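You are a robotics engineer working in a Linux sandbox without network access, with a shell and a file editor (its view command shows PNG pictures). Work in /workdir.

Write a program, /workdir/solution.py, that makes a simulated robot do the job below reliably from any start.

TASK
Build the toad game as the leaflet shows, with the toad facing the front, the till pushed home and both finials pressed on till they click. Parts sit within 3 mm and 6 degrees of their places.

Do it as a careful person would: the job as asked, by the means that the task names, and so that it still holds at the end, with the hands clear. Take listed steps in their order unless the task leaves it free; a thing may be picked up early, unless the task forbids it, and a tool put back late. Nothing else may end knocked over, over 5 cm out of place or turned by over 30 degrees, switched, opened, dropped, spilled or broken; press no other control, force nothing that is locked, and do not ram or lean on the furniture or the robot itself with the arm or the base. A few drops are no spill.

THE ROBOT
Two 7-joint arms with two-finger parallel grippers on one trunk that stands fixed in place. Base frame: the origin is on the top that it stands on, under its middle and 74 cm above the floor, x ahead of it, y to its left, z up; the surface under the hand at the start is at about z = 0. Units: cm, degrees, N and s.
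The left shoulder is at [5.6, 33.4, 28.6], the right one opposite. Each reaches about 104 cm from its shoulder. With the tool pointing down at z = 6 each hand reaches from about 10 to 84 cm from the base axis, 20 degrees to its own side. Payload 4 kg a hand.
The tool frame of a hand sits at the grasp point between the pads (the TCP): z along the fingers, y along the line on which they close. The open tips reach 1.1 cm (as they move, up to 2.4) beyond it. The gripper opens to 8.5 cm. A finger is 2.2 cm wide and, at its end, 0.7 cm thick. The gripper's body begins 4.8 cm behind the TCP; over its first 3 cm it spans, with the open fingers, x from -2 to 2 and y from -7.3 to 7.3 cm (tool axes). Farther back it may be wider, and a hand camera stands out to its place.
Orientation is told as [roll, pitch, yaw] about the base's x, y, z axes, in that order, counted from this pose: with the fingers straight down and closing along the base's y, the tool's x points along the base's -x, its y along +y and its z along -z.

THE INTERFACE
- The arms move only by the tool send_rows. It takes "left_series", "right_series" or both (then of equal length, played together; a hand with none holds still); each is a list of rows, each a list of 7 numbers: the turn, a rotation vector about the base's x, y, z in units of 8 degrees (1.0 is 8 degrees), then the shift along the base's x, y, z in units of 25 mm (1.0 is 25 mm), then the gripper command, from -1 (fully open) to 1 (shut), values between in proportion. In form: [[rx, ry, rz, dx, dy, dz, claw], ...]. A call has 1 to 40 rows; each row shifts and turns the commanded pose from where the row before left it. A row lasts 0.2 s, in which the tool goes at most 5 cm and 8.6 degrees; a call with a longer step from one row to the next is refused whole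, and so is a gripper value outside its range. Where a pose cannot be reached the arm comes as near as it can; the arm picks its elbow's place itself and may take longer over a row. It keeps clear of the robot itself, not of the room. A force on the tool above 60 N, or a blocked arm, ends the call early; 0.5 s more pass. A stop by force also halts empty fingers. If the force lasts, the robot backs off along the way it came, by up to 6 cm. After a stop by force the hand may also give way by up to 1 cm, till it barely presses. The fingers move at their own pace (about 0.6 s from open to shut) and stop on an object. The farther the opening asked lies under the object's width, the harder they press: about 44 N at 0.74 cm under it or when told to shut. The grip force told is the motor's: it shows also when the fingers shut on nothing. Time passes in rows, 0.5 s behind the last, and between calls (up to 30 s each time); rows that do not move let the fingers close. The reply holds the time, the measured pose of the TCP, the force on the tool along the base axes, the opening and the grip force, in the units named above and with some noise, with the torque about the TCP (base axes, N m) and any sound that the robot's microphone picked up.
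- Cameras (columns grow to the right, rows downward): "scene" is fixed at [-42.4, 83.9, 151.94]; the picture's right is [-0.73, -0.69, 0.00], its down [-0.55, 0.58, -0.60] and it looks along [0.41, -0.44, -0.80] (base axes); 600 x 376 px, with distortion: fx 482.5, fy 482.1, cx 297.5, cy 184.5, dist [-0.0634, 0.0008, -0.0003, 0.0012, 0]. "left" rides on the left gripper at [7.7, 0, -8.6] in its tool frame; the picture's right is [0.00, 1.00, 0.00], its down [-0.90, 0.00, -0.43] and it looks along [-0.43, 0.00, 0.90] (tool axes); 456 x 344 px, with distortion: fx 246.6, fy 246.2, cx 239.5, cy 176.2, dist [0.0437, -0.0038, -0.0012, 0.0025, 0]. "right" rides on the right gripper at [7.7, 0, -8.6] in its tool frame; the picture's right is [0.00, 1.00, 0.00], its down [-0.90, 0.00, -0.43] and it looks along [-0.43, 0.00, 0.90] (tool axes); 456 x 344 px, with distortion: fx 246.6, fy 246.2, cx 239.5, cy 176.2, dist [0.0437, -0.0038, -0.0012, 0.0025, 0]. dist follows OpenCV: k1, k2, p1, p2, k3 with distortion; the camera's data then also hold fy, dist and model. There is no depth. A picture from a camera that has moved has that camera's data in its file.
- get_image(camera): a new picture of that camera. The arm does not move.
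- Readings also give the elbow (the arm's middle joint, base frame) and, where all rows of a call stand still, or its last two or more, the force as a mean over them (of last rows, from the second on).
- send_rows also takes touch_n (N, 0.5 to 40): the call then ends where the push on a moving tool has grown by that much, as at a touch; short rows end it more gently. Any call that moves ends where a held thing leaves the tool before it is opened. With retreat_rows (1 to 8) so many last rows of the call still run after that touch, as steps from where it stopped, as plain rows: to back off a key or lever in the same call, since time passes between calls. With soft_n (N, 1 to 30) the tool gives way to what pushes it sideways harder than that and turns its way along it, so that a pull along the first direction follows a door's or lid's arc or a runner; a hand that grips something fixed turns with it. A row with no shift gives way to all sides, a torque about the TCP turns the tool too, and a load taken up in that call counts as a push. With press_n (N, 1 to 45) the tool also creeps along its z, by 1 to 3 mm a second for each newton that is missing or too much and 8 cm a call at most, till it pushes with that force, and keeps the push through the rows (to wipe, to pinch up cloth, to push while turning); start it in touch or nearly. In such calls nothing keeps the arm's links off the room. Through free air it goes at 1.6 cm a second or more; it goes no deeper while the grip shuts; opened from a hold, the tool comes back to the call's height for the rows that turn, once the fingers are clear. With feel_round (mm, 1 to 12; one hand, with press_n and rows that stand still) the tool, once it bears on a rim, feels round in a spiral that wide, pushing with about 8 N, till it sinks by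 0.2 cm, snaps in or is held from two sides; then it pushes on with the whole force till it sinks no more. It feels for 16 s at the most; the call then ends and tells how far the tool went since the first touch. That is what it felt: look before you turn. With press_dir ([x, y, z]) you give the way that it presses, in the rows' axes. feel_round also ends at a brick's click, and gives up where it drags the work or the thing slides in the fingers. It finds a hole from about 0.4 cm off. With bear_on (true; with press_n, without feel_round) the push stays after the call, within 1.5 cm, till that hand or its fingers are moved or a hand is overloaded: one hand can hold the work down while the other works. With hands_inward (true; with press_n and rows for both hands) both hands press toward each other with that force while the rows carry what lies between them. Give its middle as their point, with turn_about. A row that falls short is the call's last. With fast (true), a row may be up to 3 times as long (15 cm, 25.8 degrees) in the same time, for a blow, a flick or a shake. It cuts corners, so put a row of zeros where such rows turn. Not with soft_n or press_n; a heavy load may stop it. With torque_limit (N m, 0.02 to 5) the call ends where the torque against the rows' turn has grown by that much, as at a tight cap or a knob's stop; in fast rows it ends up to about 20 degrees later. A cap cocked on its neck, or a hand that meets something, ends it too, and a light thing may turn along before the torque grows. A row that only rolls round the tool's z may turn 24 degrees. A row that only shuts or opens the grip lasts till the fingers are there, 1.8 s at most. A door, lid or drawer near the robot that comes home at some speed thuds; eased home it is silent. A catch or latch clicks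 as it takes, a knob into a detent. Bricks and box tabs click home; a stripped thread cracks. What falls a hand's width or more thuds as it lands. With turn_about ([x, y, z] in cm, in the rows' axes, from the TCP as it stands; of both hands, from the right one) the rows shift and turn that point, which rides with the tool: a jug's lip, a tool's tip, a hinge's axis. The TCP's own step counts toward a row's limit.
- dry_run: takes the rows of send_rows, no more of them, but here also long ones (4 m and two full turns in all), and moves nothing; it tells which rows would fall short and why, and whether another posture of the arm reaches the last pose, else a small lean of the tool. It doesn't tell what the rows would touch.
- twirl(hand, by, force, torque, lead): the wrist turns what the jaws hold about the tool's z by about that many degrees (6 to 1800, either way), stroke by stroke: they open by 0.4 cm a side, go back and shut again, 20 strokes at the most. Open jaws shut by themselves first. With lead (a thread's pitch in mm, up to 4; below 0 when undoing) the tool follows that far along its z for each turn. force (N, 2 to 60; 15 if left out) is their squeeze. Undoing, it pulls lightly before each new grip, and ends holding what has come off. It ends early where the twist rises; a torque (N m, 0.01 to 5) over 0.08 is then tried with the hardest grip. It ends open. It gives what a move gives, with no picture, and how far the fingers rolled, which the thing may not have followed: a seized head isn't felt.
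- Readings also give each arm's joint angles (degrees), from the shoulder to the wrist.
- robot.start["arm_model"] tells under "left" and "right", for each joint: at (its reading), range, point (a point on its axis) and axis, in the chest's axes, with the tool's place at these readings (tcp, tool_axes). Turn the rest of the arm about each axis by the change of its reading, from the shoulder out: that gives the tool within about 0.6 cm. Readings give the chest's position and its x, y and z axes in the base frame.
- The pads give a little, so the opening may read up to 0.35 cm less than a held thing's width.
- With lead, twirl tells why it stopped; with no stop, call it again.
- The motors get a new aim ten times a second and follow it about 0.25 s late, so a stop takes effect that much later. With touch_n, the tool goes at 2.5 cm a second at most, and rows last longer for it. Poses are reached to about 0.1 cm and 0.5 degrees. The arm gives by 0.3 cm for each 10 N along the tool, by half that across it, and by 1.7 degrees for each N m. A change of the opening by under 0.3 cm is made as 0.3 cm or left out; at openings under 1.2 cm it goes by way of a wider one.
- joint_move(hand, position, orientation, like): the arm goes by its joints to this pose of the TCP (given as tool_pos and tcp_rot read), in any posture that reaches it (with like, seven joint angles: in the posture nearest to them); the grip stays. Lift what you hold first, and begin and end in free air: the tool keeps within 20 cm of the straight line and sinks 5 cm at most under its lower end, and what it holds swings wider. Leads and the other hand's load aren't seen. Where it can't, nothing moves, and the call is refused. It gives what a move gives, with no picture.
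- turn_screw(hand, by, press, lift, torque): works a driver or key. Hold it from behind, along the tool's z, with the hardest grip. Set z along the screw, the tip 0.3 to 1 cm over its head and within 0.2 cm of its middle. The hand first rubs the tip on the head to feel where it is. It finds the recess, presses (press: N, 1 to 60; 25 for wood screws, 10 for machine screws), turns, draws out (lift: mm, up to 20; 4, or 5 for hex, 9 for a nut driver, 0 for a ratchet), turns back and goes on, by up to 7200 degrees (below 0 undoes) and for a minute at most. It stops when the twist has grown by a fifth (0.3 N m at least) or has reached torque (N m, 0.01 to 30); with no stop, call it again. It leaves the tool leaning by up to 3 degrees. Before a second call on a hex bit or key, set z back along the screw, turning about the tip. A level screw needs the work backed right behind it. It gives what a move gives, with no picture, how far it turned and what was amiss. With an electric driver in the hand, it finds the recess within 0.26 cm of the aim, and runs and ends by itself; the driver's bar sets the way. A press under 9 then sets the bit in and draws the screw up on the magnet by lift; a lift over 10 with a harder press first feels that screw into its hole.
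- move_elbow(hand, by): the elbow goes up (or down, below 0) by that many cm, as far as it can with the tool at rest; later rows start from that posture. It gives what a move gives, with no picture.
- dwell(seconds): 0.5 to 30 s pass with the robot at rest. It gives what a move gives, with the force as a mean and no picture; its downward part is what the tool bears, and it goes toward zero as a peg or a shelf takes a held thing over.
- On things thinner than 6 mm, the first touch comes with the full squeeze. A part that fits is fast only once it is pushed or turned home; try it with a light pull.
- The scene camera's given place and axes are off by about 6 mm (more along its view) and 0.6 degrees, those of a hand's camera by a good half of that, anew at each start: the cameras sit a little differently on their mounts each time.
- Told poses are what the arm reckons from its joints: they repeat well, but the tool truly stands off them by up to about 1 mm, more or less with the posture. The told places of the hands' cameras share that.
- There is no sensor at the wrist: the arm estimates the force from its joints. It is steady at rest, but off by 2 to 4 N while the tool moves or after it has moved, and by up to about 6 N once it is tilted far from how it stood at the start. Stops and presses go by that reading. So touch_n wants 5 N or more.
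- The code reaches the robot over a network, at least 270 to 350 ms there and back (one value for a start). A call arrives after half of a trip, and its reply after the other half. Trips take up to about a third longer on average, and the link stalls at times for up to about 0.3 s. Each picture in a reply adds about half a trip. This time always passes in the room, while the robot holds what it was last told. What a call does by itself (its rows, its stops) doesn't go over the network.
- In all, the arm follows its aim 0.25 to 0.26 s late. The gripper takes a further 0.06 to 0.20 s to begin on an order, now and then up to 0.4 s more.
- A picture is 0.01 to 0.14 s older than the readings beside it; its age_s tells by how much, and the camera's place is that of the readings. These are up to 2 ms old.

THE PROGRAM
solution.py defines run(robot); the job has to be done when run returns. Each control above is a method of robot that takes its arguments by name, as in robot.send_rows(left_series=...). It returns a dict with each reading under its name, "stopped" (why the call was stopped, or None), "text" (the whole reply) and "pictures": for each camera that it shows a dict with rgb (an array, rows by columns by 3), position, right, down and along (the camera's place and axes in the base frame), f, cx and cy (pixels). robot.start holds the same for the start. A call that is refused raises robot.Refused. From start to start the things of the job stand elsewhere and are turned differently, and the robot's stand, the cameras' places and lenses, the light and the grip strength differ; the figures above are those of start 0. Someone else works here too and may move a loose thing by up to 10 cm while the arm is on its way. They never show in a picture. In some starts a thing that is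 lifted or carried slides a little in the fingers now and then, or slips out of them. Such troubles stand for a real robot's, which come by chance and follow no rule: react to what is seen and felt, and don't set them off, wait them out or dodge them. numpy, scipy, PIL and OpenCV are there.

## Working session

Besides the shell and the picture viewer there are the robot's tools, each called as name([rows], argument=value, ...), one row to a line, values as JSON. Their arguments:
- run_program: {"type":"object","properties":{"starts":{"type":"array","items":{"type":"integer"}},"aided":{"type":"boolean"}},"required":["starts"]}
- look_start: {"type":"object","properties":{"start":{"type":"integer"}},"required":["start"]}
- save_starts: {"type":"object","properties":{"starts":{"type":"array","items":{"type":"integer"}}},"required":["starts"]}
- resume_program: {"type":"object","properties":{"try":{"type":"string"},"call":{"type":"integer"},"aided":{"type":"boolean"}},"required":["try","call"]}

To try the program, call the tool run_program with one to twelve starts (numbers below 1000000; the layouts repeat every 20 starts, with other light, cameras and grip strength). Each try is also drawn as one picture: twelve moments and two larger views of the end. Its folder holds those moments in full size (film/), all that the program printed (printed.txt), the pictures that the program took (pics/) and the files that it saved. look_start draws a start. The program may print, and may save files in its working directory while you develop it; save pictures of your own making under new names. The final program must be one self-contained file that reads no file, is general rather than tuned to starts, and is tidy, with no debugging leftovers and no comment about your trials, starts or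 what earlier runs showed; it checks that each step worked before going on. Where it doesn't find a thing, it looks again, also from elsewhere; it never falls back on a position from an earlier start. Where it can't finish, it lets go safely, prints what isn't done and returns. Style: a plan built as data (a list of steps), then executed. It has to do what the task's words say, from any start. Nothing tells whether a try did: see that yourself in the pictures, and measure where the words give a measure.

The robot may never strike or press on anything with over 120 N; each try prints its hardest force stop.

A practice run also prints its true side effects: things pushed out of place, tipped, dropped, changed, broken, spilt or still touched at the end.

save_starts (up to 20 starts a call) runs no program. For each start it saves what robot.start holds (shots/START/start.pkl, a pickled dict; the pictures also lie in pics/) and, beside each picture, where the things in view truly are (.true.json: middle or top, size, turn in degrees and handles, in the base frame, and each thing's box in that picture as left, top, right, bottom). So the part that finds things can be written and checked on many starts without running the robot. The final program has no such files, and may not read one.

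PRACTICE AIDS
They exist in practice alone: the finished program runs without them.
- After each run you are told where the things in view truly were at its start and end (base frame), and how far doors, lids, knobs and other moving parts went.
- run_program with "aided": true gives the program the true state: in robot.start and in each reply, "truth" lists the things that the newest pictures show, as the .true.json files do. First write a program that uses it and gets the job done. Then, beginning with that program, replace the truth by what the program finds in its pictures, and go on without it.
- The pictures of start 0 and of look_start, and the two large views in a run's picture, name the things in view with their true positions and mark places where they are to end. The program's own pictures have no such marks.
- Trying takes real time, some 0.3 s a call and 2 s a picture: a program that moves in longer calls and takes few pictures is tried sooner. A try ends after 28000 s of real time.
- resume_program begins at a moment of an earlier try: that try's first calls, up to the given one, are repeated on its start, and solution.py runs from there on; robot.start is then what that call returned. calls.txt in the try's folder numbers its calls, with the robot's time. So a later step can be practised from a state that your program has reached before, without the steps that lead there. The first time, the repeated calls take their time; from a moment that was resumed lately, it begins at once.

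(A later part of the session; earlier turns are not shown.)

```bash
cd /workdir && cat src/e_scene.py src/n_job.py
```

```text
# ---------------------------------------------------------------------------
# What is on the table
# ---------------------------------------------------------------------------

class Thing:
    """A part or a piece of the furnishing, and where it was last seen. It is level if it lies in one of its rests."""

    def __init__(self, kind, pose, level=True):
        self.kind, self.shape, self.pose, self.level, self.lost = kind, kind.shape, pose, level, False

    def __iter__(self):
        return iter((self.shape, self.pose))

    @property
    def middle(self):
        return apply(self.pose, self.shape.middle)


class Fitted(Thing):
    """A part in its seat: it goes where the cabinet goes. It isn't fast while it still needs a push."""

    def __init__(self, kind, seat, cabinet, fast=True):
        self.kind, self.shape, self.seat, self.cabinet, self.fast = kind, kind.shape, seat, cabinet, fast

    @property
    def pose(self):
        return self.cabinet.pose @ self.seat


def solids_of(bodies, above=-np.inf, colours=()):
    """The solids that may hide a thing, since they reach above some height, or pass for it by their colour."""
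    return [patch for patch in patches(bodies)
            if patch.normal is None and (patch.points[:, 2].max() > above or patch.colour in colours)]


def best_match(evidence, group, poses, colours, span):
    return max((evidence.match(group, pose, colours, span) for pose in poses), key=lambda match: match.score)


def sharpen(kind, group, match, views, solids, turns):
    """Searches finely round a rough match."""
    radius = kind.shape.radius
    for span in (0.3 * radius, 0.1 * radius):
        middle = apply(match.pose, kind.shape.middle)
        evidence = Evidence(views, solids, middle, 2 * radius, min(0.25, radius / 22))
        poses = [about(middle, turn(Z, angle)) @ match.pose for angle in turns]
        match, turns = best_match(evidence, group, poses, kind.colours, span), np.divide(turns, 3)
    return match


def resting_poses(kind, views, solids, place):
    """For each way in which a part can rest, the few headings near a place that explain the most pixels."""
    group, radius = [Body(kind.shape, SAME)], kind.shape.radius
    for rotation, period in kind.rests:
        rest = resting(kind.shape, rotation)
        evidence = Evidence(views, solids, place + apply(rest, kind.shape.middle), 2.5 * radius + 2, radius / 12)
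        matches = [evidence.match(group, shift(place) @ turn(Z, angle) @ rest, kind.colours, 2 + radius / 4)
                   for angle in range(0, period, 15)]
        scores = np.array([match.score for match in matches])
        peaks = scores >= np.maximum(np.maximum(np.roll(scores, 1), np.roll(scores, -1)), 0.8 * scores.max())
        for index in sorted(np.flatnonzero(peaks), key=lambda index: -scores[index])[:3]:
            if matches[index].share > 0.1:
                yield sharpen(kind, group, matches[index], views, solids, (-10, -5, 0, 5, 10)).pose


def tumbled_poses(kind, views, solids, place):
    """Poses near a place, turned any way and at any height, that explain its pixels; bred from random ones."""
    shape, random = kind.shape, np.random.default_rng(0)
    levels = [Evidence(views, solids, place + height * Z, shape.radius + 2, 0.3) for height in np.arange(0.5, 9, 0.5)]
    middle = max(levels, key=lambda level: level.agreed(kind.colours[0]).sum()).middle
    evidence = Evidence(views, solids, middle, 2.5 * shape.radius + 2, shape.radius / 16)

    def matched(pose, span):
        return evidence.match([Body(shape, SAME)], raised_clear(shape, pose, place[2]), kind.colours, span)

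    turns = Rotation.random(500, random_state=random).as_rotvec(degrees=True)
    found = [matched(shift(middle) @ turn(vector) @ shift(-shape.middle), 2 + shape.radius / 4) for vector in turns]
    for count, spread in (32, 12), (16, 7), (10, 4), (8, 2):
        found = sorted(found, key=lambda match: -match.score)[:count]
        for number, _ in itertools.product(range(count), range(15)):
            change = spread * random.normal(size=6) * (0, 0, shape.radius / 60, 1, 1, 1)
            trial = matched(nudged(Body(shape, found[number].pose), change), 0.2 * shape.radius)
            found[number] = max(found[number], trial, key=lambda match: match.score)
    return [match.pose for match in found if match.share > 0.2]


def raised_clear(shape, pose, ground):
    return shift(0, 0, max(0, ground - lowest(shape, pose))) @ pose


def grounded(shape, pose, others):
    """Pictures tell a height badly: this lets a body down, or up, onto what lies just under it."""
    poses = [shift(0, 0, lift) @ pose for lift in np.arange(-1, 1.01, 0.05)]
    free = np.array([min(clearance([Body(shape, pose)], others, 0.1), lowest(shape, pose)) for pose in poses])
    first = np.argmax(free > min(free[-1], 0) - 0.04)
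    return poses[first] if first else pose


Guess = namedtuple("Guess", "merit support part")


class Scene:
    """The furnishing, the loose parts and the parts already fitted to the cabinet."""

    def __init__(self):
        self.furnishing, self.loose, self.fitted = {}, [], {}
        self.misses = []

    @contextmanager
    def attempt(self, arm, tool):
        """Keeps a hand's pose on record unless all goes well there, so that other ways are tried next."""
        self.misses.append((arm, tool))
        yield
        self.misses.pop()

    @property
    def cabinet(self):
        return self.furnishing["cabinet"].pose

    def game(self):
        """The cabinet and what is fitted to it, in the cabinet's frame."""
        return [Body(CABINET, SAME)] + [Body(part.shape, part.seat) for part in self.fitted.values()]

    def bodies(self, *without):
        things = [*self.furnishing.values(), *self.loose, *self.fitted.values()]
        return [Body(*thing) for thing in things if thing not in without]

    def ground(self, point):
        """Height of what a part would stand on here."""
        tops = [0.0]
        for name, top in ("board", 0.8), ("rack", 0.8), ("cabinet", DECK):
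            if name in self.furnishing:
                shape, pose = self.furnishing[name]
                if np.all(np.abs(apply(inv(pose), point)[:2]) < shape.corners.max(0)[:2]):
                    tops.append(top)
        return max(tops)

    def missing(self):
        known = [part.kind.name for part in [*self.loose, *self.fitted.values()]]
        return [kind for name, kind in KINDS.items() if known.count(name) < kind.count]

    def agreement(self, thing, views, span=0.5):
        """How well the views bear out that a thing is still where it was."""
        radius = thing.shape.radius
        others = solids_of(self.bodies(thing), lowest(*thing) + 1, thing.kind.colours)
        evidence = Evidence(views, others, thing.middle, 2 * radius, min(0.25, radius / 22))
        return evidence.match([Body(thing.shape, SAME)], thing.pose, thing.kind.colours, span)

    def gone(self, thing, views):
        """Whether the views show its place, and there neither its colour nor its edges."""
        match = self.agreement(thing, views)
        return match.seen > 0.5 and match.share < 0 and match.share + 2 * settle(
            thing, views, (0.15, 0.15, 0.05, 0, 0, 3), self.bodies(thing), (3, 1.5))[1].support < 0

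    def offsets(self, views):
        """How far to the side of its seat the views show each fitted part, in the cabinet's frame."""
        def placing(number, index, values):
            errors, shifts = values[:6 * len(views)].reshape(-1, 6), values[6 * len(views):].reshape(-1, 2)
            return shown(views[number], errors[number]) @ self.cabinet @ shift(*shifts[index], 0) @ game[index].pose

        game, things = self.game(), [self.furnishing["cabinet"], *self.fitted.values()]
        sightings = [Sighting(thing.shape, view, partial(placing, number, index), view.hand + self.bodies(thing))
                     for number, view in enumerate(views) for index, thing in enumerate(things)]
        found = measure(sightings, [0.15] * 6 * len(views) + [0, 0] + [0.25, 0.25] * len(self.fitted))
        return dict(zip(self.fitted, found.values[6 * len(views) + 2:].reshape(-1, 2)))

    def seat_part(self, name, part, seat, fast):
        self.loose.remove(part)
        self.fitted[name] = Fitted(part.kind, seat, self.furnishing["cabinet"], fast)

    def unseat(self, name):
        part = self.fitted.pop(name)
        self.loose.append(Thing(part.kind, part.pose))
        self.loose[-1].lost = True

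    def find_furnishing(self, kind, views):
        """Searches the whole table for the cabinet, a tray or the leaflet; gives the score of the find, or 0."""
        old = self.furnishing.get(kind.name)
        group = self.game() if kind.shape is CABINET else [Body(kind.shape, SAME)]
        solids = solids_of(self.loose, DECK) if kind.shape is CABINET else solids_of(self.bodies(old), 2.5, kind.colours)
        if kind.shape is CABINET and any("red" in part.kind.colours for part in self.fitted.values()):
            kind = replace(kind, colours=["red", "brass", "dark", "green"])     # the walls tint the deck
        x = 58 if kind.shape is LEAFLET else 33
        evidence = Evidence(views, solids, (x, 0, kind.shape.middle[2]), (50, 80), 0.7)
        poses = [shift(x, 0, 0) @ turn(Z, angle) @ rest for rest, span in kind.rests for angle in range(0, span, 10)]
        match = best_match(evidence, group, poses, kind.colours, (20, 50))
        flips = [match, match._replace(pose=match.pose @ HALF_TURN)][:1 + (kind.shape is CABINET)]
        match = max((sharpen(kind, group, flip, views, solids, (-6, -3, 0, 3, 6)) for flip in flips),
                    key=lambda flip: flip.score)
        if match.share < 0.05 or match.seen < 0.3:
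            return 0
        rim_near = kind.shape is BOARD and match.pose[0, 1] < 0
        thing = self.furnishing.setdefault(kind.name, Thing(kind, SAME))
        thing.pose, thing.lost = match.pose @ HALF_TURN if rim_near else match.pose, False
        return match.score

    def find_trays(self, views):
        """The two trays look alike, so each gets the first choice once, and the better outcome counts."""
        others, outcomes = {name: thing for name, thing in self.furnishing.items() if name not in TRAYS}, []
        for names in itertools.permutations(TRAYS):
            self.furnishing = dict(others)
            outcomes.append((sum(self.find_furnishing(FURNISHING[name], views) for name in names), self.furnishing))
        self.furnishing = max(outcomes, key=lambda outcome: outcome[0])[1]

    def revise(self, kind, views):
        """Searches anew for a tray or the leaflet that isn't known, or whose place shows without its edges."""
        thing = self.furnishing.get(kind.name)
        if not thing:
            self.find_furnishing(kind, views)
        elif self.agreement(thing, views).seen > 0.6:
            support = self.refine(thing, views)
            before = thing.pose
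            if support < 0.55 and self.find_furnishing(kind, views) and self.refine(thing, views) < support + 0.2:
                thing.pose = before

    def find_parts(self, views, around, fallen=False):
        """Searches round a place for the parts whose whereabouts aren't known, the best fits first.

        Parts that have fallen may also lie in their seats, or aslant on other things.
        """
        for colour in "red", "brass":
            while wanted := [kind for kind in self.missing() if kind.colours[0] == colour]:
                spots = self.spots(views, colour, around)[:2 * len(wanted) + 3]
                guesses = self.guesses(resting_poses, wanted, views, spots)
                guesses += [self.guess(Thing(step.kind, self.cabinet @ step.seat), views) for step in PLAN
                            if fallen and step.kind in wanted and step.name not in self.fitted]
                if fallen and not any(guess.support > 0.7 and guess.merit > 0 for guess in guesses):
                    guesses += self.guesses(tumbled_poses, wanted, views, spots[:2])
                count = len(self.loose)
                for merit, _, part in sorted(guesses, key=lambda guess: -guess.merit):
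                    if part.kind in self.missing() and self.guess(part, views).merit > 0.6 * merit > 0:
                        self.loose.append(part)
                if len(self.loose) == count:
                    break

    def guesses(self, poses, kinds, views, spots):
        parts = [Thing(kind, pose, poses is resting_poses) for spot in spots for kind in kinds
                 for pose in poses(kind, views, *spot)]
        return [self.guess(part, views) for part in parts if clearance([part], [Body(CABINET, self.cabinet)], 0) > -0.6]

    def guess(self, part, views):
        """Rates a part's pose by the pixels that it explains and by how well its edges fit."""
        support = self.refine(part, views) - (0 if part.level else 0.08)
        match = self.agreement(part, views)
        free = clearance([part], [*self.loose, *self.fitted.values()], 0.1) > -0.45
        likely = free and match.seen > 0.5 and support > 0.2 and support + match.share > 0.72
        return Guess(match.score * support * likely, support, part)

    def spots(self, views, colour, around):
        """Places with pixels of a colour that nothing known explains, each with the solids that may hide it."""
        found = []
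        for level in 0, DECK:
            solids = solids_of(self.bodies(), level + 1, [colour]) + solids_of(self.loose)
            for place in Evidence(views, solids, (*around[:2], level + 2), 22, 0.25).blobs(colour, 1):
                if abs(self.ground(place) - level) < 1:
                    found.append((solids, np.r_[place[:2], self.ground(place)]))
        return found

    def refine(self, thing, views):
        """Brings a thing's pose in line with its edges; gives how well they support it."""
        others = self.bodies(thing)
        if not thing.level and len(views) > 1:
            thing.pose = grounded(thing.shape, settle(thing, views, (0.4, 0.4, 0.4, 8, 8, 8), others)[0], others)
        thing.pose, found = settle(thing, views, (0.4, 0.4, 0, 0, 0, 10), others)
        return found.support
# ---------------------------------------------------------------------------
# The job
# ---------------------------------------------------------------------------

AIRSPACE = Shape(1.5, green=[box((-11, 11), (-9, 9), (0, 16.5))])


def overhead(point, height, yaw):
    return shift(np.clip(point[0], 22, 52), point[1], height) @ turn(Z, yaw) @ DOWN


class Askew(Setback):
    """A part lies so in the fingers that it has to be set down and taken anew."""


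class Workshop:
    """The two arms and what they know of the table: moving about and looking."""

    def __init__(self, robot):
        self.robot, self.scene = robot, Scene()
        self.arms = self.right, self.left = Arm(robot, "right"), Arm(robot, "left")
        self.right.other, self.left.other = self.left, self.right

    def crossing_height(self, arm, path):
        """The least height at which the hand and its part pass well over everything along a path."""
        if len(self.scene.furnishing) < len(FURNISHING):
            return CLEAR_HEIGHT - 8
        obstacles = self.scene.bodies(arm.part) + [Body(AIRSPACE, self.scene.cabinet)]
        load = hands([SAME], max(arm.gap, arm.opening))
        load += [Body(arm.part.shape, inv(arm.grip.tool))] if arm.part else []
        for height in range(8, CLEAR_HEIGHT, 2):
            tools = [raised(tool, height) for tool in path[::2] + path[-1:]]
            movers = [Body(shape, tool @ place) for tool in tools for shape, place in load]
            if min(lowest(*body) for body in movers) > 3 and clearance(movers, obstacles, 2.1) > 2:
                return height
        return CLEAR_HEIGHT

    def transit(self, arm, goal):
        """Takes a hand straight up, across and straight down to a pose."""
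        path, posture = arm.swing(goal)
        height = self.crossing_height(arm, path)
        path = [raised(pose, height) for pose in path]
        easy = not arm.twisted()
        if easy:
            rise = between(arm.sent, path[0], 3.5) + path[:1] if path[0][2, 3] > arm.sent[2, 3] + 0.3 else []
            easy = arm.play(rise + path[1:]) and not arm.cramped(posture)
            if arm.stopped:
                raise Setback(f"the {arm.side} arm met something")
        if not easy:
            self.unwind(arm, goal, posture)
            arm.go(raised(goal, height))
        if not arm.at(goal):
            arm.go(goal)

    def unwind(self, arm, goal, posture):
        """Takes an arm by its joints to an easy posture over a goal; failing that, by way of one nearer its side."""
        if arm.tool[2, 3] < CLEAR_HEIGHT - 2:
            arm.glide(raised(arm.sent, CLEAR_HEIGHT))
        over = raised(goal, CLEAR_HEIGHT)
        for share, rise in (0, 0), (0.3, 0), (0.6, 3), (1, 6):
            pose = shift(share * ((40, 20 * arm.outward, over[2, 3]) - over[:3, 3]) + rise * Z) @ over
            if postures := arm.chain.postures(pose):
                with suppress(self.robot.Refused):
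                    arm.rearrange(pose, min(postures, key=lambda angles: abs(angles[6] - posture[6])))
                    break
        if not arm.at(over):
            arm.glide(over)

    def park(self, arm):
        """Takes an arm out to its side, with its elbow too."""
        if not arm.parked:
            poses = [overhead((33, 50 * arm.outward), 36, yaw) for yaw in range(0, 360, 45)]
            self.transit(arm, min(poses, key=lambda pose: arm.strain(pose) + apart(arm.tool, pose)[1] / 90))
            if arm.outward * arm.elbow[1] < 30:
                easiest = min(poses, key=arm.strain)
                self.unwind(arm, easiest, arm.chain.postures(easiest)[0])
            arm.parked = True

    def give_turn(self, arm):
        """Clears the table's airspace for one arm."""
        self.park(arm.other)
        arm.parked = False

    def view(self, arm, point, height, yaw):
        arm.opening = arm.opening if arm.part else OPEN
        self.transit(arm, overhead(point, height, yaw))
        return arm.look()

    def views_round(self, arm, point, height, yaws, off=5):
        return [self.view(arm, point - off * turn(Z, yaw)[:3, 0], height, yaw) for yaw in yaws]

    def looker(self, point):
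        """The arm that is to look at a place: one whose camera isn't blocked by a part, and that is near."""
        arm = min(self.arms, key=lambda arm: (
            bool(arm.part), arm.outward * point[1] < -15, arm.parked, -arm.outward * point[1]))
        self.give_turn(arm)
        return arm

    def survey(self):
        """Finds the furnishing, calibrates each hand's camera on the cabinet and finds the parts."""
        overviews = {arm: self.view(arm, (34, y), 42, 0) for arm, y in ((self.right, -22), (self.left, 28))}
        views = list(overviews.values())
        if not self.scene.find_furnishing(FURNISHING["cabinet"], views):
            self.find_cabinet()
        for arm, tray in (self.left, "rack"), (self.right, "board"):
            self.give_turn(arm)
            self.calibrate(arm, overviews[arm])
            self.scene.find_trays(views)
            self.scene.find_furnishing(FURNISHING["leaflet"], views)
            if tray in self.scene.furnishing:
                self.explore(self.scene.furnishing[tray].middle, [overviews[arm]])
        self.search(thorough=False)

    def calibrate(self, arm, overview):
        cabinet = self.scene.furnishing["cabinet"]
        for _ in range(3):
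            views = [overview, *self.views_round(arm, cabinet.middle, 26, (-90, 180), off=-2)]
            arm.reconcile(views)
            if calibrate(arm.camera, views, cabinet):
                return
            self.find_cabinet()
            self.give_turn(arm)
            overview = self.view(arm, cabinet.middle, 38, 0)
        raise Setback("the cabinet can't be measured")

    def find_cabinet(self):
        """Looks for the cabinet from higher up, from more and more places."""
        known, views = self.scene.furnishing.get("cabinet"), []
        for point in [known.middle if known else (32, 5), (32, 5), (32, -12), (32, 24)]:
            arm = self.looker(point)
            views += [self.view(arm, point, 38, yaw) for yaw in (-90, 180)]
            if self.scene.find_furnishing(FURNISHING["cabinet"], views):
                self.scene.refine(self.scene.furnishing["cabinet"], views)
                return
        raise Setback("the cabinet can't be found")

    def explore(self, point, earlier=(), thorough=False):
        """Looks at a place from several sides, forgets the parts that are gone from there and adds those not known."""
        arm, scene, views = self.looker(point), self.scene, []
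        yaws = (180, 90, -90, 0) if arm is self.left else (180, -30, -90, 90)
        for yaw in yaws[:4 if thorough else 2]:
            with suppress(Setback):
                views += self.views_round(arm, point, 25 + scene.ground(point) / 2, [yaw], 6 * thorough)
        if not views:
            return
        scene.loose = [part for part in scene.loose if not part.lost and not scene.gone(part, views)]
        known = len(scene.loose)
        views += earlier
        for name in *TRAYS, "leaflet":
            scene.revise(FURNISHING[name], views)
        scene.find_parts(views, point, thorough)
        for part in scene.loose[known:]:
            scene.refine(part, views)

    def search(self, places=(), thorough=True):
        """Looks for the parts whose whereabouts aren't known: at some likely places first, then all over the table."""
        start = places[0] if places else np.zeros(3)
        grid = [np.array((x, y, 0.0)) for x in (24, 44) for y in range(-44, 45, 22)]
        for point in [*places, *sorted(grid, key=lambda point: length(point - start))]:
            if self.scene.missing():
                self.explore(point, thorough=thorough)

    def track_cabinet(self, view):
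        cabinet = self.scene.furnishing["cabinet"]
        pose, found = settle(cabinet, [view], (0.3, 0.3, 0, 0, 0, 1.5), self.scene.bodies(cabinet), (7, 3, 1.5))
        if found.support < 0.28:
            cabinet.lost = True
            raise Setback("the cabinet isn't where it was")
        cabinet.pose = pose

    def track_part(self, arm, view):
        """Measures how a wall or the till lies between the fingers, in which it may have slid or pivoted."""
        part, pads = arm.part, np.array((0, 0, fingertip(arm.grip.width) - 0.8))
        follow = follow_till if part.shape is TILL else follow_wall
        held, support = follow(part.shape, view, inv(arm.grip.tool), pads, [*view.hand, *self.scene.bodies(part)])
        if support < 0.3:
            raise Askew(f"the {part.kind.name} has shifted in the fingers")
        arm.grip, part.pose = arm.grip._replace(tool=inv(held)), view.tool @ held
```

```bash
cd /workdir && cat src/l_arm.py src/m_plan.py src/z_dev.py; cat t84.py t87.py t92.py t91.py dev.py
```

```text
# ---------------------------------------------------------------------------
# One arm
# ---------------------------------------------------------------------------

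OPEN, SHUT = 8.5, 0.0
EMPTY = 0.25    # the opening under which the fingers hold nothing
TOUCH = 7       # the force that counts as a touch


class Setback(Exception):
    """Something didn't go as planned."""


def raised(pose, height):
    """The pose, lifted to at least this height."""
    return shift(0, 0, max(0, height - pose[2, 3])) @ pose


def between(start, goal, pace):
    """Poses that lead from one pose to another in steps of a row."""
    distance, angle = apart(start, goal)
    count = int(np.ceil(max(distance / pace, angle / 7.5, 1)))
    return [blend(start, goal, share) for share in np.arange(1, count + 1) / count]


class Arm:
    """Moves a hand and keeps its latest readings.

    `tool` is the measured pose and `sent` the pose that the arm has been told to hold.
    A part in the hand is `part`, held by `grip`.
    """

    def __init__(self, robot, side):
        self.robot, self.side = robot, side
        self.outward = 1 if side == "left" else -1
        self.opening, self.parked = OPEN, False
        self.part = self.grip = self.other = None
        self.offset = np.zeros(3)
        self.read(robot.start)
        chest = shift(robot.start["chest position"])
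        chest[:3, :3] = np.array(robot.start["chest axes"]).T
        self.chain = Chain(robot.start["arm_model"][side], chest)
        self.camera = Camera(robot.start["pictures"][side], self.tool)

    def read(self, reply, sent=None):
        self.tool = shift(reply[f"{self.side}_tool_pos"] + self.offset)
        self.tool[:3, :3] = Rotation.from_euler("xyz", reply[f"{self.side}_tcp_rot"], degrees=True).as_matrix()
        self.sent = self.tool = self.tool @ DOWN
        self.angles, self.elbow = np.array(reply[f"{self.side}_joint angles"]), np.array(reply[f"{self.side}_elbow"])
        self.gap, self.force = reply[f"{self.side}_finger_gap"], np.array(reply[f"{self.side}_ft_force"])
        self.stopped = reply["stopped"]
        self.heard = " ".join(line for line in reply["text"].splitlines() if line.startswith("heard"))
        if sent is not None and not self.stopped and self.at(sent, 0.25, 0.7):
            self.sent = shift((self.tool - sent)[:3, 3] / 2) @ sent
        if self.part:
            self.part.pose = self.tool @ inv(self.grip.tool)
            if self.gap < EMPTY:
                name, self.part.lost, self.part = self.part.kind.name, True, None
                raise Setback(f"the {name} slipped out of the fingers")

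    def look(self):
        return View(self.robot.get_image(camera=self.side)["pictures"][self.side], self.camera, self.gap, self.tool)

    def reconcile(self, views):
        """The tool's readings are off by a fixed shift. Views with the hand turned tell it from the camera's mount."""
        rows = np.vstack([np.c_[view.reading[:3, :3], X, Y] for view in views])
        answer = np.linalg.lstsq(rows, np.ravel([(view.told - view.reading)[:3, 3] for view in views]), rcond=None)[0]
        turns = Rotation.from_matrix([view.reading[:3, :3].T @ view.told[:3, :3] for view in views])
        self.camera.mount = shift(answer[:3]) @ turn(turns.mean().as_rotvec(degrees=True))
        offset = np.r_[answer[3:], 0]
        self.offset, self.tool, self.sent = self.offset + offset, shift(offset) @ self.tool, shift(offset) @ self.sent
        for view in views:
            view.develop()

    def at(self, pose, distance=0.5, angle=1.0):
        return within(self.tool, pose, distance, angle)

    def fits(self, grip):
        """Whether the fingers stand as they do on a part that is so gripped."""
        return abs(self.gap - grip.width + 0.05) < (0.45 if grip.rough else 0.22)

    def play(self, poses, **options):
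        """Sends the hand through poses that lie a row apart. False if it was stopped or fell short."""
        for first in range(0, len(poses), 40):
            chunk = poses[first:first + 40]
            rows = [[*(rotvec(b @ inv(a)) / 8).tolist(), *((b - a)[:3, 3] / 2.5).tolist(), 1 - 2 * self.opening / OPEN]
                    for a, b in zip([self.sent] + chunk, chunk)]
            self.read(self.robot.send_rows(**{f"{self.side}_series": rows}, **options), chunk[-1])
            if self.stopped or not self.at(chunk[-1], 2, 3):
                return False
        return True

    def glide(self, goal, pace=3.5, **options):
        return self.play(between(self.sent, goal, pace), **options)

    def go(self, goal, pace=3.5, **options):
        """Goes straight to a pose in free air."""
        if self.glide(goal, pace, **options) and not self.at(goal, 0.25) and length(self.force) < TOUCH + 2:
            self.glide(goal, pace, **options)
        if self.stopped or not self.at(goal):
            raise Setback(f"the {self.side} hand didn't get where it was sent")

    def move(self, offset, pace=3.5):
        self.go(shift(offset) @ self.sent, pace)

    def feel(self, goal, pace=0.4, touch=TOUCH):
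        """Goes toward a pose till the hand meets something; a touch that gives way again doesn't count."""
        for _ in range(4):
            before = self.tool
            if self.glide(goal, pace, touch_n=touch) or self.at(before, 0.08):
                break

    def press(self, force, rows=3, **options):
        """Pushes along the tool, then lets the push off."""
        self.play([self.sent] * rows, press_n=force, **options)
        heard = self.heard
        self.glide(self.sent @ shift(0, 0, -0.03 * force - 0.3), 1)
        return heard

    def close_in(self, goal):
        """Goes to a pose nearby as exactly as the arm can. It skips very small steps, hence the detours."""
        self.go(goal, 1.5)
        for _ in range(3):
            error = goal - self.tool
            if length(error[:2, 3]) > 0.06 or abs(error[2, 3]) > 0.1 or abs(rotvec(inv(goal) @ self.tool)[2]) > 0.15:
                self.play([shift(0, 0, 0.2) @ goal @ turn(Z, 0.7), goal])

    def set_fingers(self, opening):
        self.opening = min(opening, OPEN)
        self.play([self.sent])

    def swing(self, goal):
        """Poses that lead straight to the goal, rolling the way that ends in an easy posture; and that posture."""
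        postures = self.chain.postures(goal)
        if not postures:
            raise Setback(f"a place is out of the {self.side} arm's reach")
        posture = min(postures, key=lambda angles: self.chain.strain(angles) + abs(angles[6] - self.angles[6]) / 300)
        unrolled = align(self.sent[:3, 2], goal[:3, 2]) @ self.sent
        unrolled[:3, 3] = goal[:3, 3]
        wanted = posture[6] - self.chain.follow(unrolled, self.angles)[0][6]
        roll = rotvec(inv(unrolled) @ goal)[2]
        roll += 360 * np.round((wanted * self.chain.axes[6] @ self.chain.tool[:3, 2] - roll) / 360)
        distance, angle = apart(self.sent, unrolled)
        shares = np.linspace(0, 1, 2 + int(max(distance / (3.5 if self.part else 4.3), np.hypot(angle, roll) / 7.4)))
        return [blend(self.sent, unrolled, share) @ turn(Z, roll * share) for share in shares], posture

    def strain(self, tool):
        """How awkward a pose is for this arm."""
        postures = self.chain.postures(tool)
        return self.chain.strain(postures[0]) + max(0, -self.outward * tool[1, 3]) / 25 if postures else np.inf

    def cramped(self, posture):
        return self.chain.strain(self.angles) > self.chain.strain(posture) + 1.2

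    def twisted(self):
        """Whether the shoulder is wound so far from rest that rows would soon meet a joint's limit."""
        return abs(self.angles[2] - Chain.REST[2]) > 95 or abs(self.angles[0]) > 135

    def rearrange(self, goal, posture):
        """Goes by the joints, to take up an easy posture."""
        orientation = Rotation.from_matrix((goal @ DOWN)[:3, :3]).as_euler("xyz", degrees=True)
        self.read(self.robot.joint_move(hand=self.side, position=goal[:3, 3].tolist(),
                                        orientation=orientation.tolist(), like=posture.tolist()))


# ---------------------------------------------------------------------------
# Choosing grips and ways
# ---------------------------------------------------------------------------

# A way to take or leave a part: its pose and the fingers' opening there. It is
# left on the "table", in its "seat" or in the other "hand", which takes a twin of it by a grip.
Hold = namedtuple("Hold", "cost pose opening place twin grip", defaults=["table", None, None])
Carry = namedtuple("Carry", "cost arm part grip source")
Drag = namedtuple("Drag", "cost arm way landing")
LIFTS = (0.4, 1.5, 3, 6, 10)
OVER_GAME = 24      # a height at which the hand is over the game
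CLEAR_HEIGHT = 34   # and one at which it is over everything with any part
FARTHEST = 32       # how far a hand goes over to the other's side if it must
STEEPEST = 56       # the most that the hand leans near the table
AJAR = 0.8          # how far from home the till is let go
GAP = 0.35          # between a part and the cabinet when they are lined up
SPREAD = 3.0        # the fingers' opening when they drag a wall
MOST_STRAIN = 12


def cheapest(options):
    return min(filter(None, options), key=lambda option: option.cost, default=None)


def hands(tools, gap):
    return [Body(shape, tool) for tool in tools for shape in gripper_shapes(round(gap, 1))]


def room(tools, gap, obstacles, enough=0.6):
    """How far the hand stays from the table and the obstacles at these poses; its body needs more."""
    least = enough
    for shape, margin in zip(gripper_shapes(round(gap, 1)), (0, 0.35)):
        bodies = [Body(shape, tool) for tool in tools]
        least = min(least, clearance(bodies, obstacles, enough + margin) - margin,
                    min(lowest(*body) for body in bodies) - margin)
    return least


def way_out(tool):
    """The steepest direction in which the open fingers leave a part without pushing it."""
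    return unit(Z - tool[2, 1] * tool[:3, 1])


def pinches(shape, pose):
    """Rough grips from above for a part that lies any way: wherever the pads would meet it at opposite points."""
    points, centres = apply(pose, shape.skin), (apply(pose, shape.middle), crown(shape, pose) - 0.4 * Z)
    axes = [turn(Z, yaw)[:3, 1] for yaw in range(0, 360, 15)] + [*pose[:3, :3].T, *-pose[:3, :3].T]
    for centre, axis, lean, side, depth in itertools.product(centres, axes, (0, -25, 25), (0, -0.9, 0.9), (1, 0.2)):
        level = turn(Z, heading(axis) - 90)
        tips = shift(centre) @ align(level[:3, 1], axis) @ level @ turn(Y, lean) @ DOWN @ shift(side, 0, depth)
        local = apply(inv(tips), points)
        local = local[(np.abs(local[:, 0]) < 1) & (local[:, 2] < 0)]
        if len(local) and (width := np.ptp(local[:, 1])) < OPEN - 0.5:
            near, far = (local[way * local[:, 1] > np.max(way * local[:, 1]) - 0.06, ::2] for way in (-1, 1))
            if length(near[:, None] - far).min() < 0.15 * width and max(near[:, 1].min(), far[:, 1].min()) < -0.3:
                tool = tips @ shift(0, local[:, 1].max() - width / 2, -fingertip(width))
                yield Grip(inv(pose) @ tool, width, 3 + width + abs(side) - depth, True)


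class Planner:
    """Finds how a part gets to its seat: straight, or set down or handed over on the way.

    It remembers what it has worked out, so it serves for one state of the scene only.
    """

    def __init__(self, scene, arms, part, step, cabinet):
        self.arms, self.part, self.step, self.cabinet, self.misses = arms, part, step, cabinet, scene.misses
        self.around = scene.bodies(part, scene.furnishing["cabinet"], *scene.fitted.values()) + [Body(STAND, SAME)]
        self.obstacles = self.around + [Body(shape, cabinet @ place) for shape, place in scene.game()]
        self.known = {}

    def remembered(self, work, *arguments):
        key = work.__name__, *(item.round(2).tobytes() if isinstance(item, np.ndarray) else item for item in arguments)
            self.known[key] = work(*arguments)

    def hold(self, arm, pose, grip):
        """How the hand takes or leaves the part at this pose, from above; None if it can't."""
        tool = pose @ grip.tool
        lean = slope(-tool[:3, 2])
        if lean > STEEPEST or room([tool], grip.width, self.obstacles) < 0.06:
            return None
        way = [shift(lift * way_out(tool)) @ tool for lift in LIFTS]
        for play in 0.8, 0.5, 0.3, 0.15:
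            opening = min(grip.width + 2 * play, OPEN)
            free = room(way, opening, self.obstacles + [Body(self.part.shape, pose)])
            if free > min(0.5 * play, 0.25) and room([tool], opening, self.obstacles) > 0.04:
                cost = max(arm.strain(tool), arm.strain(raised(tool, OVER_GAME))) + (lean / 40) ** 2 + 0.3 / free
                cost += sum(1 + (other is arm) for other, miss in self.misses if within(tool, miss, 1, 20))
                return Hold(cost + 2 * abs(tool[2, 1]), pose, opening) if cost < MOST_STRAIN else None
        return None

    def seating(self, arm, grip):
        """The best way to bring the part, so held, into its seat."""
        def option(seat):
            if self.part.shape is not TILL:
                hold = self.hold(arm, self.cabinet @ seat, grip)
                return hold and hold._replace(place="seat")
            way = [self.cabinet @ shift(np.add(self.step.gates[0], (0, y, 0))) @ seat for y in (-GAP, 1, 3, 6 - AJAR)]
            first, last = self.hold(arm, way[0], grip), self.hold(arm, way[-1], grip)
            free = clearance([Body(TILL, pose) for pose in way], self.around, 1)
            if first and last and free > 0.2:
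                return Hold(max(first.cost, last.cost) + 0.3 / free, self.cabinet @ seat, last.opening, "seat")
            return None

        return None if grip.rough else cheapest(option(self.step.seat @ twin) for twin in self.part.kind.twins)

    def can_seat(self):
        return any(self.onward(arm, grip, 1) for arm in self.arms for grip in self.part.kind.grips)

    def spots(self, arm):
        """Free places on an arm's side of the table, the roomy and near ones first."""
        places = np.array(list(itertools.product(range(15, 56, 4), arm.outward * np.arange(-12, 61, 4), [0.0])))
        free = np.min([shape.distance(apply(inv(pose), places + 0.4 * Z)) for shape, pose in self.obstacles], 0)
        feet = np.vstack([apply(pose, shape.corners)[:, :2] for shape, pose in self.obstacles])
        sides = ConvexHull(feet).equations      # the table reaches at least as far as the things on it
        free = np.minimum(free, 4 - np.max(places[:, :2] @ sides[:, :2].T + sides[:, 2], axis=1))
        free -= min(self.part.shape.radius, 6)
        merit = np.minimum(free, 6) - 0.12 * length(places - self.part.middle) - 0.2 * np.abs(places[:, 0] - 39)
        chosen = []
        for index in np.argsort(-merit):
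< truncated lines 288-470 >
... **KINDS}.items() if kind.shape is shape][0]
    if not any(n in caller() for n in ('follow', 'guess', 'gone')): log('   measure', name, caller(), fmt(f.values[:15] if len(f.values) > 6 else f.values[f.doubts > 0]), f'sup {f.support:.2f}')
    return f
Arm.play, Arm.look, measure = dev_play, dev_look, dev_measure
def wrap(cls, name, say):
    old = getattr(cls, name)
    def wrapped(s, *a, **k):
        t = time.process_time(); r = old(s, *a, **k); m = say(s, a, r)
        if m is not None: log('  ', name, m, f'({time.process_time() - t:.1f}s)' if time.process_time() - t > 1 else '')
        return r
    setattr(cls, name, wrapped)
def spied(f):
    def g(shape, view, held, pads, blockers):
        t = time.process_time(); r = f(shape, view, held, pads, blockers); DEV['held'] = (r[1], time.process_time() - t); return r
    return g
follow_wall, follow_till = spied(follow_wall), spied(follow_till)
_track = Workshop.track_part
def dev_track(s, arm, *a, **k):
    g = arm.grip.tool
    try: _track(s, arm, *a, **k)
    finally:
        m = arm.part.shape.middle
        log('   held', arm.part.kind.name, 'moved', fmt(apply(inv(arm.grip.tool), m) - apply(inv(g), m)), fmt(rotvec(inv(arm.grip.tool) @ g), 1), f"sup {DEV['held'][0]:.2f}", truth_of(arm))
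Workshop.track_part = dev_track
def save_state(s, a, r):
    sc = s.scene
    pickle.dump(dict(arms={m.side: (m.offset, m.camera.mount, m.camera.error, m.camera.cream, m.parked) for m in s.arms},
                     things=[(t.kind.name, t.pose) for t in [*sc.furnishing.values(), *sc.loose]], fitted=[(n, t.kind.name, t.seat) for n, t in sc.fitted.items()]), open(f"state{DEV['calls']}.pkl", 'wb'))
    return f'======== {a[0].name} {a[0].name in sc.fitted}'
wrap(Builder, 'advance', save_state)
RESUME = None
ONLY = []
if ONLY: PLAN[:] = [s for s in PLAN if s.name in ONLY]
def restore(s):
    d = pickle.load(open(RESUME, 'rb')); sc = s.scene
    for m in s.arms:
        m.offset, m.camera.mount, m.camera.error, m.camera.cream, m.parked = d['arms'][m.side]; m.read(s.robot.start)
    for k, T in d['things']:
        if k in FURNISHING: sc.furnishing[k] = Thing(FURNISHING[k], T)
        else: sc.loose.append(Thing(KINDS[k], T))
    sc.fitted = {n: Fitted(KINDS[k], T, sc.furnishing['cabinet']) for n, k, T in d['fitted']}
if RESUME: Workshop.survey = restore
wrap(Scene, 'offsets', lambda s, a, r: ' '.join(f'{k}{fmt(v)}' for k, v in r.items()))
_pick = Builder.pick_up
def dev_pick(s, c):
    log('PICK', c.part.kind.name, c.arm.side, 'g', [i for i, g in enumerate(c.part.kind.grips) if g is c.grip], c.grip.width, 'rough' * c.grip.rough, f'cost {c.cost:.1f} open {c.source.opening:.1f}', fmt(c.part.middle, 1), 'level' * c.part.level, f'lean {slope(-(c.source.pose @ c.grip.tool)[:3, 2]):.0f}')
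    _pick(s, c)
    if c.part.kind.name == 'toad' and DEV.get('flip'):
        log('DROP flip', DEV['flip']); c.arm.grip = c.arm.grip._replace(tool=turn(Z, DEV.pop('flip')) @ c.arm.grip.tool)
Builder.pick_up = dev_pick
wrap(Planner, 'dragging', lambda s, a, r: f'DROP drag {r and (r.arm.side, fmt(r.way[0][:3, 3], 1), fmt(r.way[-1][:3, 3], 1), round(apart(r.way[0], r.way[-1])[1]))}')
wrap(Planner, 'salvage', lambda s, a, r: f'DROP salvage {r and (r.arm.side, round(r.cost, 1))}')
wrap(Builder, 'short_by', lambda s, a, r: f'{r.mean():.2f} {r.min():.2f} {r.max():.2f}')
wrap(Scene, 'gone', lambda s, a, r: f'{a[0].kind.name} {r} {fmt(s.agreement(*a)[1:3])}' if r or s.agreement(*a).share < .4 and s.agreement(*a).seen > .5 else None)
wrap(Scene, 'find_parts', lambda s, a, r: ' '.join(f'{p.kind.name}{fmt(p.middle, 1)}/{slope(p.pose[:3, 2]):.0f}' for p in s.loose))
wrap(Scene, 'find_furnishing', lambda s, a, r: f'{a[0].name} {r and fmt(s.furnishing[a[0].name].middle, 1)}')
_explore = Workshop.explore
def dev_explore(s, point, *a, **k):
    known = [p for p in s.scene.loose if not p.lost]; n = DEV['n']; t = time.process_time()
    _explore(s, point, *a, **k)
    if k.get('thorough'):
        log('EXPLORED views', n + 1, DEV['n'], f'{time.process_time() - t:.0f}s')
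        for p in s.scene.loose:
            if p not in known:
                T = [t for t in DEV['truth'] if p.kind.name in t['name'].replace('toad game', '')]
                log('FOUND', p.kind.name, fmt(p.middle, 1), f'tilt {slope(p.pose[:3, 2]):.0f}', 'level' * p.level, 'true', [(t['centre'], t['tilt'], t['yaw']) for t in sorted(T, key=lambda t: length(p.middle - t['centre']))[:1]])
Workshop.explore = dev_explore
DROPS = {}
_transit = Workshop.transit
def dev_transit(s, arm, goal):
    name = arm.part and arm.part.kind.name
    if DROPS.get(name) and caller() .split('<')[0] in ('set_in', 'slide_down', 'slide_in'):
        share = DROPS[name].pop(0)
        if share is not None:
            path, _ = arm.swing(goal); h = s.crossing_height(arm, path)
            if share: 
                path = [raised(p, h) for p in path]; arm.play(between(arm.sent, path[0], 3.5) + path[:max(1, int(share * len(path)))])
            log('DROP', name, fmt(arm.part.middle, 1)); part = arm.part; arm.part = None; arm.set_fingers(arm.gap + 1.0); part.lost = True
            raise Setback('dev drop')
    _transit(s, arm, goal)
Workshop.transit = dev_transit
_init = Workshop.__init__
def dev_init(s, robot):
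    DEV['builder'] = s; _init(s, robot)
    if DROP_TEST:
        rng = np.random.default_rng(int(abs(robot.start['left_tool_pos'][0] * 1000 + robot.start['right_tool_pos'][1] * 100)))
        for n in DROP_TEST: DROPS.setdefault(str(rng.choice(n)), []).append(rng.choice([0, 0.01, 0.2, 0.4, 0.6]))
        DEV['flip'] = int(rng.choice([0, 0, 90, 180]))
DROP_TEST = []
Workshop.__init__ = dev_init
def run(robot):
    try: _run(Spy(robot))
    except BaseException: print(traceback.format_exc()[-900:])
    log('END')
from dev import *
from multiprocessing import Pool
import re
def one(run):
    out=[]
    L=open(f'runs/{run}/log.txt').read().split('\n')
    for i,l in enumerate(L):
        m=re.match(r'\S+ PICK (back wall|side wall) .*\[([-\d. ]+)\] (level)?',l)
        if not m: continue
        for k in L[i+1:i+12]:
            q=re.match(r'\S+ LOOK (\d+) . pick_up',k)
            if q: break
        else: continue
        v=PV(run,int(q[1])); c=np.array(m[2].split(),float)
        p=min([p for p in v.scene.loose if p.kind.name==m[1]],key=lambda p:length(p.middle-c))
        T=[t for t in v.d['truth'] if t['name']==m[1]]
        if not T: continue
        t=min(T,key=lambda t:length(p.middle-t['centre']))
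        e0=p.pose[:3,:3].T@(t['centre']-p.middle); s=v.scene.refine(p,[v]); e1=p.pose[:3,:3].T@(t['centre']-p.middle)
        out.append((run,int(q[1]),m[1],round(slope(p.pose[:3,2])),*e0[:2],*e1[:2],s))
    return out
if __name__=='__main__':
    R=sum(Pool(2).map(one,[r[5:] for r in sorted(glob.glob('runs/01[6-9]_*'))]),[])
    for kind in 'back wall','side wall':
        A=np.array([r[4:] for r in R if r[2]==kind and r[3]<10]); ok=np.abs(A[:,:2]).max(1)<1; A=A[ok]
        print(kind,len(A),'mean',A.mean(0).round(3),'std',A.std(0).round(3),'max',np.abs(A).max(0).round(2))
    for r in R:
        if np.abs(r[4:8]).max()>.22: print(*r[:4],np.round(r[4:],2))
import re,glob,numpy as np
R={}
for run in sorted(glob.glob('runs/01[6-9]_*')):
    h=[]
    for l in open(run+'/log.txt'):
        m=re.search(r'feel<height \d+ \[.*?\] e \[(.*?)\]',l)
        if m: h.append(round(-float(m[1].split()[2])-.7,2))
        if 'press<press' in l and 'press_n' in l: h.append(re.search(r'press_n=(\d+)',l)[1]+('s' if 'snap' in l else ''))
        m=re.search(r'======== (.*) (True|False)',l)
        if m or 'SAY' in l:
            if h and m: R.setdefault(m[1].split()[-1] if 'back' not in m[1] else 'back',[]).append((run[5:],h))
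            h=[]
for k,v in R.items():
    first=np.array([h[0] for _,h in v]); last=np.array([h[-1] for _,h in v])
    print(k,len(v),'first',np.percentile(first,[0,5,50,95,100]),'last',np.percentile(last,[0,5,50,95,100]))
    for r,h in v:
        if (k!='finial' and abs(h[0])>.15) or abs(h[-1])>.15 or (k=='finial' and not any('s' in str(x) for x in h)): print('   ',r,h)
from dev import *
import re
from multiprocessing import Pool
def one(run):
    L=open(run+'/log.txt').read().split('\n'); out=[]
    for i,l in enumerate(L):
        m=re.search(r'LOOK (\d+) . (sight<slide_in|sight<enter|slide_in<deliver)',l)
        if m and 'measure cabinet' in L[i+1]:
            v=PV(run[5:],int(m[1])); sc=v.scene; c=sc.furnishing['cabinet']
            n=len(outline(CABINET,c.pose,v,[*v.hand,*sc.bodies(c)])[0])
            p,f=settle(c,[v],(0.3,0.3,0,0,0,1.5),sc.bodies(c),(7,3,1.5))
            e=np.array(re.search(r'\[(.*?)\]',L[i+1])[1].split(),float)
            out.append(f"{m[1]}:{m[2][-5:]} n{n} s{L[i+1].split()[-1]}>{f.support:.2f} d{length(e[:2]):.2f}>{length(f.values[:2]):.2f}")
    return out and run[5:]+' '+' | '.join(out)
if __name__=='__main__':
    for o in Pool(2).map(one,sorted(glob.glob('runs/01[6-9]_*'))):
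        if o: print(o)
from dev import *
from multiprocessing import Pool
import re
def one(a):
    run,i,j=a; rng=np.random.default_rng(i); V=[PV(run,n) for n in range(i,j+1)]; sc=V[-1].scene; out=f'{run}:{i}'; t0=time.time()
    for name in 'board','rack','leaflet':
        t=sc.furnishing[name]; P=t.pose; m=sc.agreement(t,V); s=sc.refine(t,V); t.pose=P
        sc.revise(t,V); e0=apart(t.pose,P)[0]
        t.pose=shift(rng.uniform(3,10)*turn(Z,rng.uniform(0,360))[:3,0])@P@turn(Z,rng.uniform(-10,10)); d=apart(t.pose,P)[0]; Q=t.pose; s2=sc.refine(t,V); t.pose=Q
        sc.revise(t,V); out+=f' | {name[0]} seen {m.seen:.1f} s{s:.2f} e{e0:.1f}; s{s2:.2f} {d:.0f}>{apart(t.pose,P)[0]:.1f}'; t.pose=P
    return out+f' {time.time()-t0:.0f}s'
if __name__=='__main__':
    A=[]
    for r in sorted(glob.glob('runs/01[89]_*')):
        A+=[(r[5:],int(m[1]),int(m[2])) for m in re.finditer(r'EXPLORED views (\d+) (\d+)',open(r+'/log.txt').read())][:3]
    for o in Pool(2).map(one,A): print(o)
import os,pickle,glob,json,sys,time
def load(*mods):
    for m in mods: exec(compile(open(f'/workdir/src/{m}.py').read(),m,'exec'),globals())
load('a_base','b_shape','c_models','c2_parts','d_view','e_scene','k_kin','l_arm','m_plan')
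def pose_of(d,side):
    T=shift(d[side+'_tool_pos']); T[:3,:3]=Rotation.from_euler('xyz',d[side+'_tcp_rot'],degrees=True).as_matrix(); return T@DOWN
CAMS={}
def VW(run,n,cal=None):
    d=pickle.load(open(f'{run}/{n}.pkl','rb')); side,p=list(d['pictures'].items())[0]
    st=int(run.split('start')[-1])
    if (st,side) not in CAMS:
        f=f'{run}/start.pkl' if os.path.exists(f'{run}/start.pkl') else f'/workdir/shots/{st}/start.pkl'
        s0=pickle.load(open(f,'rb')); CAMS[st,side]=Camera(s0['pictures'][side],pose_of(s0,side))
    if cal is not None: CAMS[st,side].error=cal
    v=View(p,CAMS[st,side],d['last'][side+'_finger_gap'] if 'last' in d else 8.5)
    v.rgb=p['rgb']; v.name=n; v.side=side; return v
def contour(shape,pose,v,outer=False):
    e=shape.edges; eye=apply(inv(pose),v.pose[:3,3]); r=unit(eye-e.points)
    a=(r*e.first).sum(1); b=(r*e.second).sum(1); k=np.flatnonzero(a*b<0)
    k=k[shape.entry(eye,e.points[k])[0]>1-.05/length(eye-e.points[k])]
    return k
def crop(v,bodies,centre,half,size=400,gain=.8):
    uv=v.project(np.array(centre,float)); h=half*246/apply(inv(v.pose),centre)[2]
    z=size/2/h; M=np.array([[z,0,size/2-z*uv[0]],[0,z,size/2-z*uv[1]]])
    im=cv2.warpAffine(v.rgb,M,(size,size),flags=cv2.INTER_CUBIC)[...,::-1]
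    im=np.ascontiguousarray((255*np.clip(im/max(1,np.percentile(im,99.8)),0,1)**gain).astype(np.uint8))
    for sh,T in bodies:
        for p in v.project(apply(T,sh.edges.points[contour(sh,T,v)]))@M[:,:2].T+M[:,2]:
            cv2.circle(im,tuple(np.int32(p*8)),9,(255,40,0),-1,cv2.LINE_AA,3)
    cv2.putText(im,getattr(v,'name',''),(3,12),0,.45,(0,255,255),1); return im
def sheet(ims,out,cols=4):
    ims=list(ims)
    while len(ims)%cols: ims.append(ims[0]*0)
    cv2.imwrite(out,np.vstack([np.hstack(ims[i:i+cols]) for i in range(0,len(ims),cols)]))
SH={'toad game cabinet':CABINET,'back wall':BACK_WALL,'side wall':SIDE_WALL,'brass toad':TOAD,'brass mill':MILL,'brass bridge':BRIDGE,'score till':TILL,'brass finial':FINIAL,'toad game leaflet':LEAFLET,'brass parts board':BOARD}
def truth_bodies(things):
    out=[]
    for t in things:
        n=t['name']; sh=SH.get(n,RACK); R=turn(Z,t['yaw']+(90 if 'rack' in n else 0))
        if 'finial' in n and t['tilt']>30: R=None
        if R is None: out.append((n,None,shift(t['centre']))); continue
        out.append((n,sh,shift(t['centre'])@R@shift(-sh.middle)))
    return out
def layout(s):
    th=[]
    for f in sorted(glob.glob(f'/workdir/shots/{s%20}/pics/*.true.json')):
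        for t in json.load(open(f))['things']:
            if not any(u['name']==t['name'] and u['centre']==t['centre'] for u in th): th.append(t)
    return th
COL=dict(table=(40,60,110),wood=(120,170,220),brass=(0,255,255),cream=(220,255,220),green=(0,170,0),red=(60,0,255),paper=(255,200,200))
def classes(v):
    return np.uint8(np.clip(sum(v.chance[c][...,None]*np.array(k) for c,k in COL.items())*(.5+.5*v.open[...,None]),0,255))
class Fake:
    def __init__(s,st): s.start=pickle.load(open(f'/workdir/shots/{st}/start.pkl','rb'))
def true_scene(s):
    sc=Scene()
    for t in layout(s):
        n=t['name']; R=turn(Z,t['yaw']+(90 if 'rack' in n else 0))
        k=[k for k in [*FURNISHING.values(),*KINDS.values()] if k.name in n.replace('toad game','').replace('wall board','')][0]
        if 'finial' in n and t['tilt']>30: R=turn(Z,t['yaw']+90)@turn(X,t['tilt'])
        T=shift(t['centre'])@R@shift(-k.shape.middle)
        if 'finial' in n and t['tilt']>30: T=shift(0,0,(0.8 if t['centre'][2]>1.6 else 0)-lowest(k.shape,T))@T
        if k.name in FURNISHING: sc.furnishing[k.name]=Thing(k,T)
        else: sc.loose.append(Thing(k,T))
    return sc

ALLK={**FURNISHING,**KINDS}
def PV(run,n):
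    d=pickle.load(open(f'/workdir/runs/{run}/v{n:03d}.pkl','rb'))
    c=Camera.__new__(Camera); c.mount,c.error,c.cream=d['mount'],d['error'],d['cream']
    v=View(d['picture'],c,d['gap'],d.get('reading')); v.rgb=d['picture']['rgb']; v.name=str(n); v.d=d
    sc=Scene()
    for k,T in d['things']:
        if k in FURNISHING: sc.furnishing[k]=Thing(ALLK[k],T)
        else: sc.loose.append(Thing(ALLK[k],T))
    sc.fitted={(f[0] if len(f)>2 else i):Fitted(ALLK[f[-2]],f[-1],sc.furnishing['cabinet']) for i,f in enumerate(d['fitted'])}
    v.scene=sc; return v
def full(v,bodies=None,z=1.5,gain=.8):
    im=cv2.resize(v.rgb,None,fx=z,fy=z,interpolation=cv2.INTER_CUBIC)[...,::-1]
    im=np.ascontiguousarray((255*np.clip(im/max(1,np.percentile(im,99.8)),0,1)**gain).astype(np.uint8))
    for sh,T in (v.scene.bodies() if bodies is None else bodies):
        P=apply(T,sh.edges.points[contour(sh,T,v)]); P=P[(P-v.eye)@v.pose[:3,2]>1]
        for p in (v.project(P)+.5)*z-.5:
            cv2.circle(im,tuple(np.int32(p*8)),9,(255,40,0),-1,cv2.LINE_AA,3)
    cv2.putText(im,v.name,(3,14),0,.55,(0,255,255),1); return im
```

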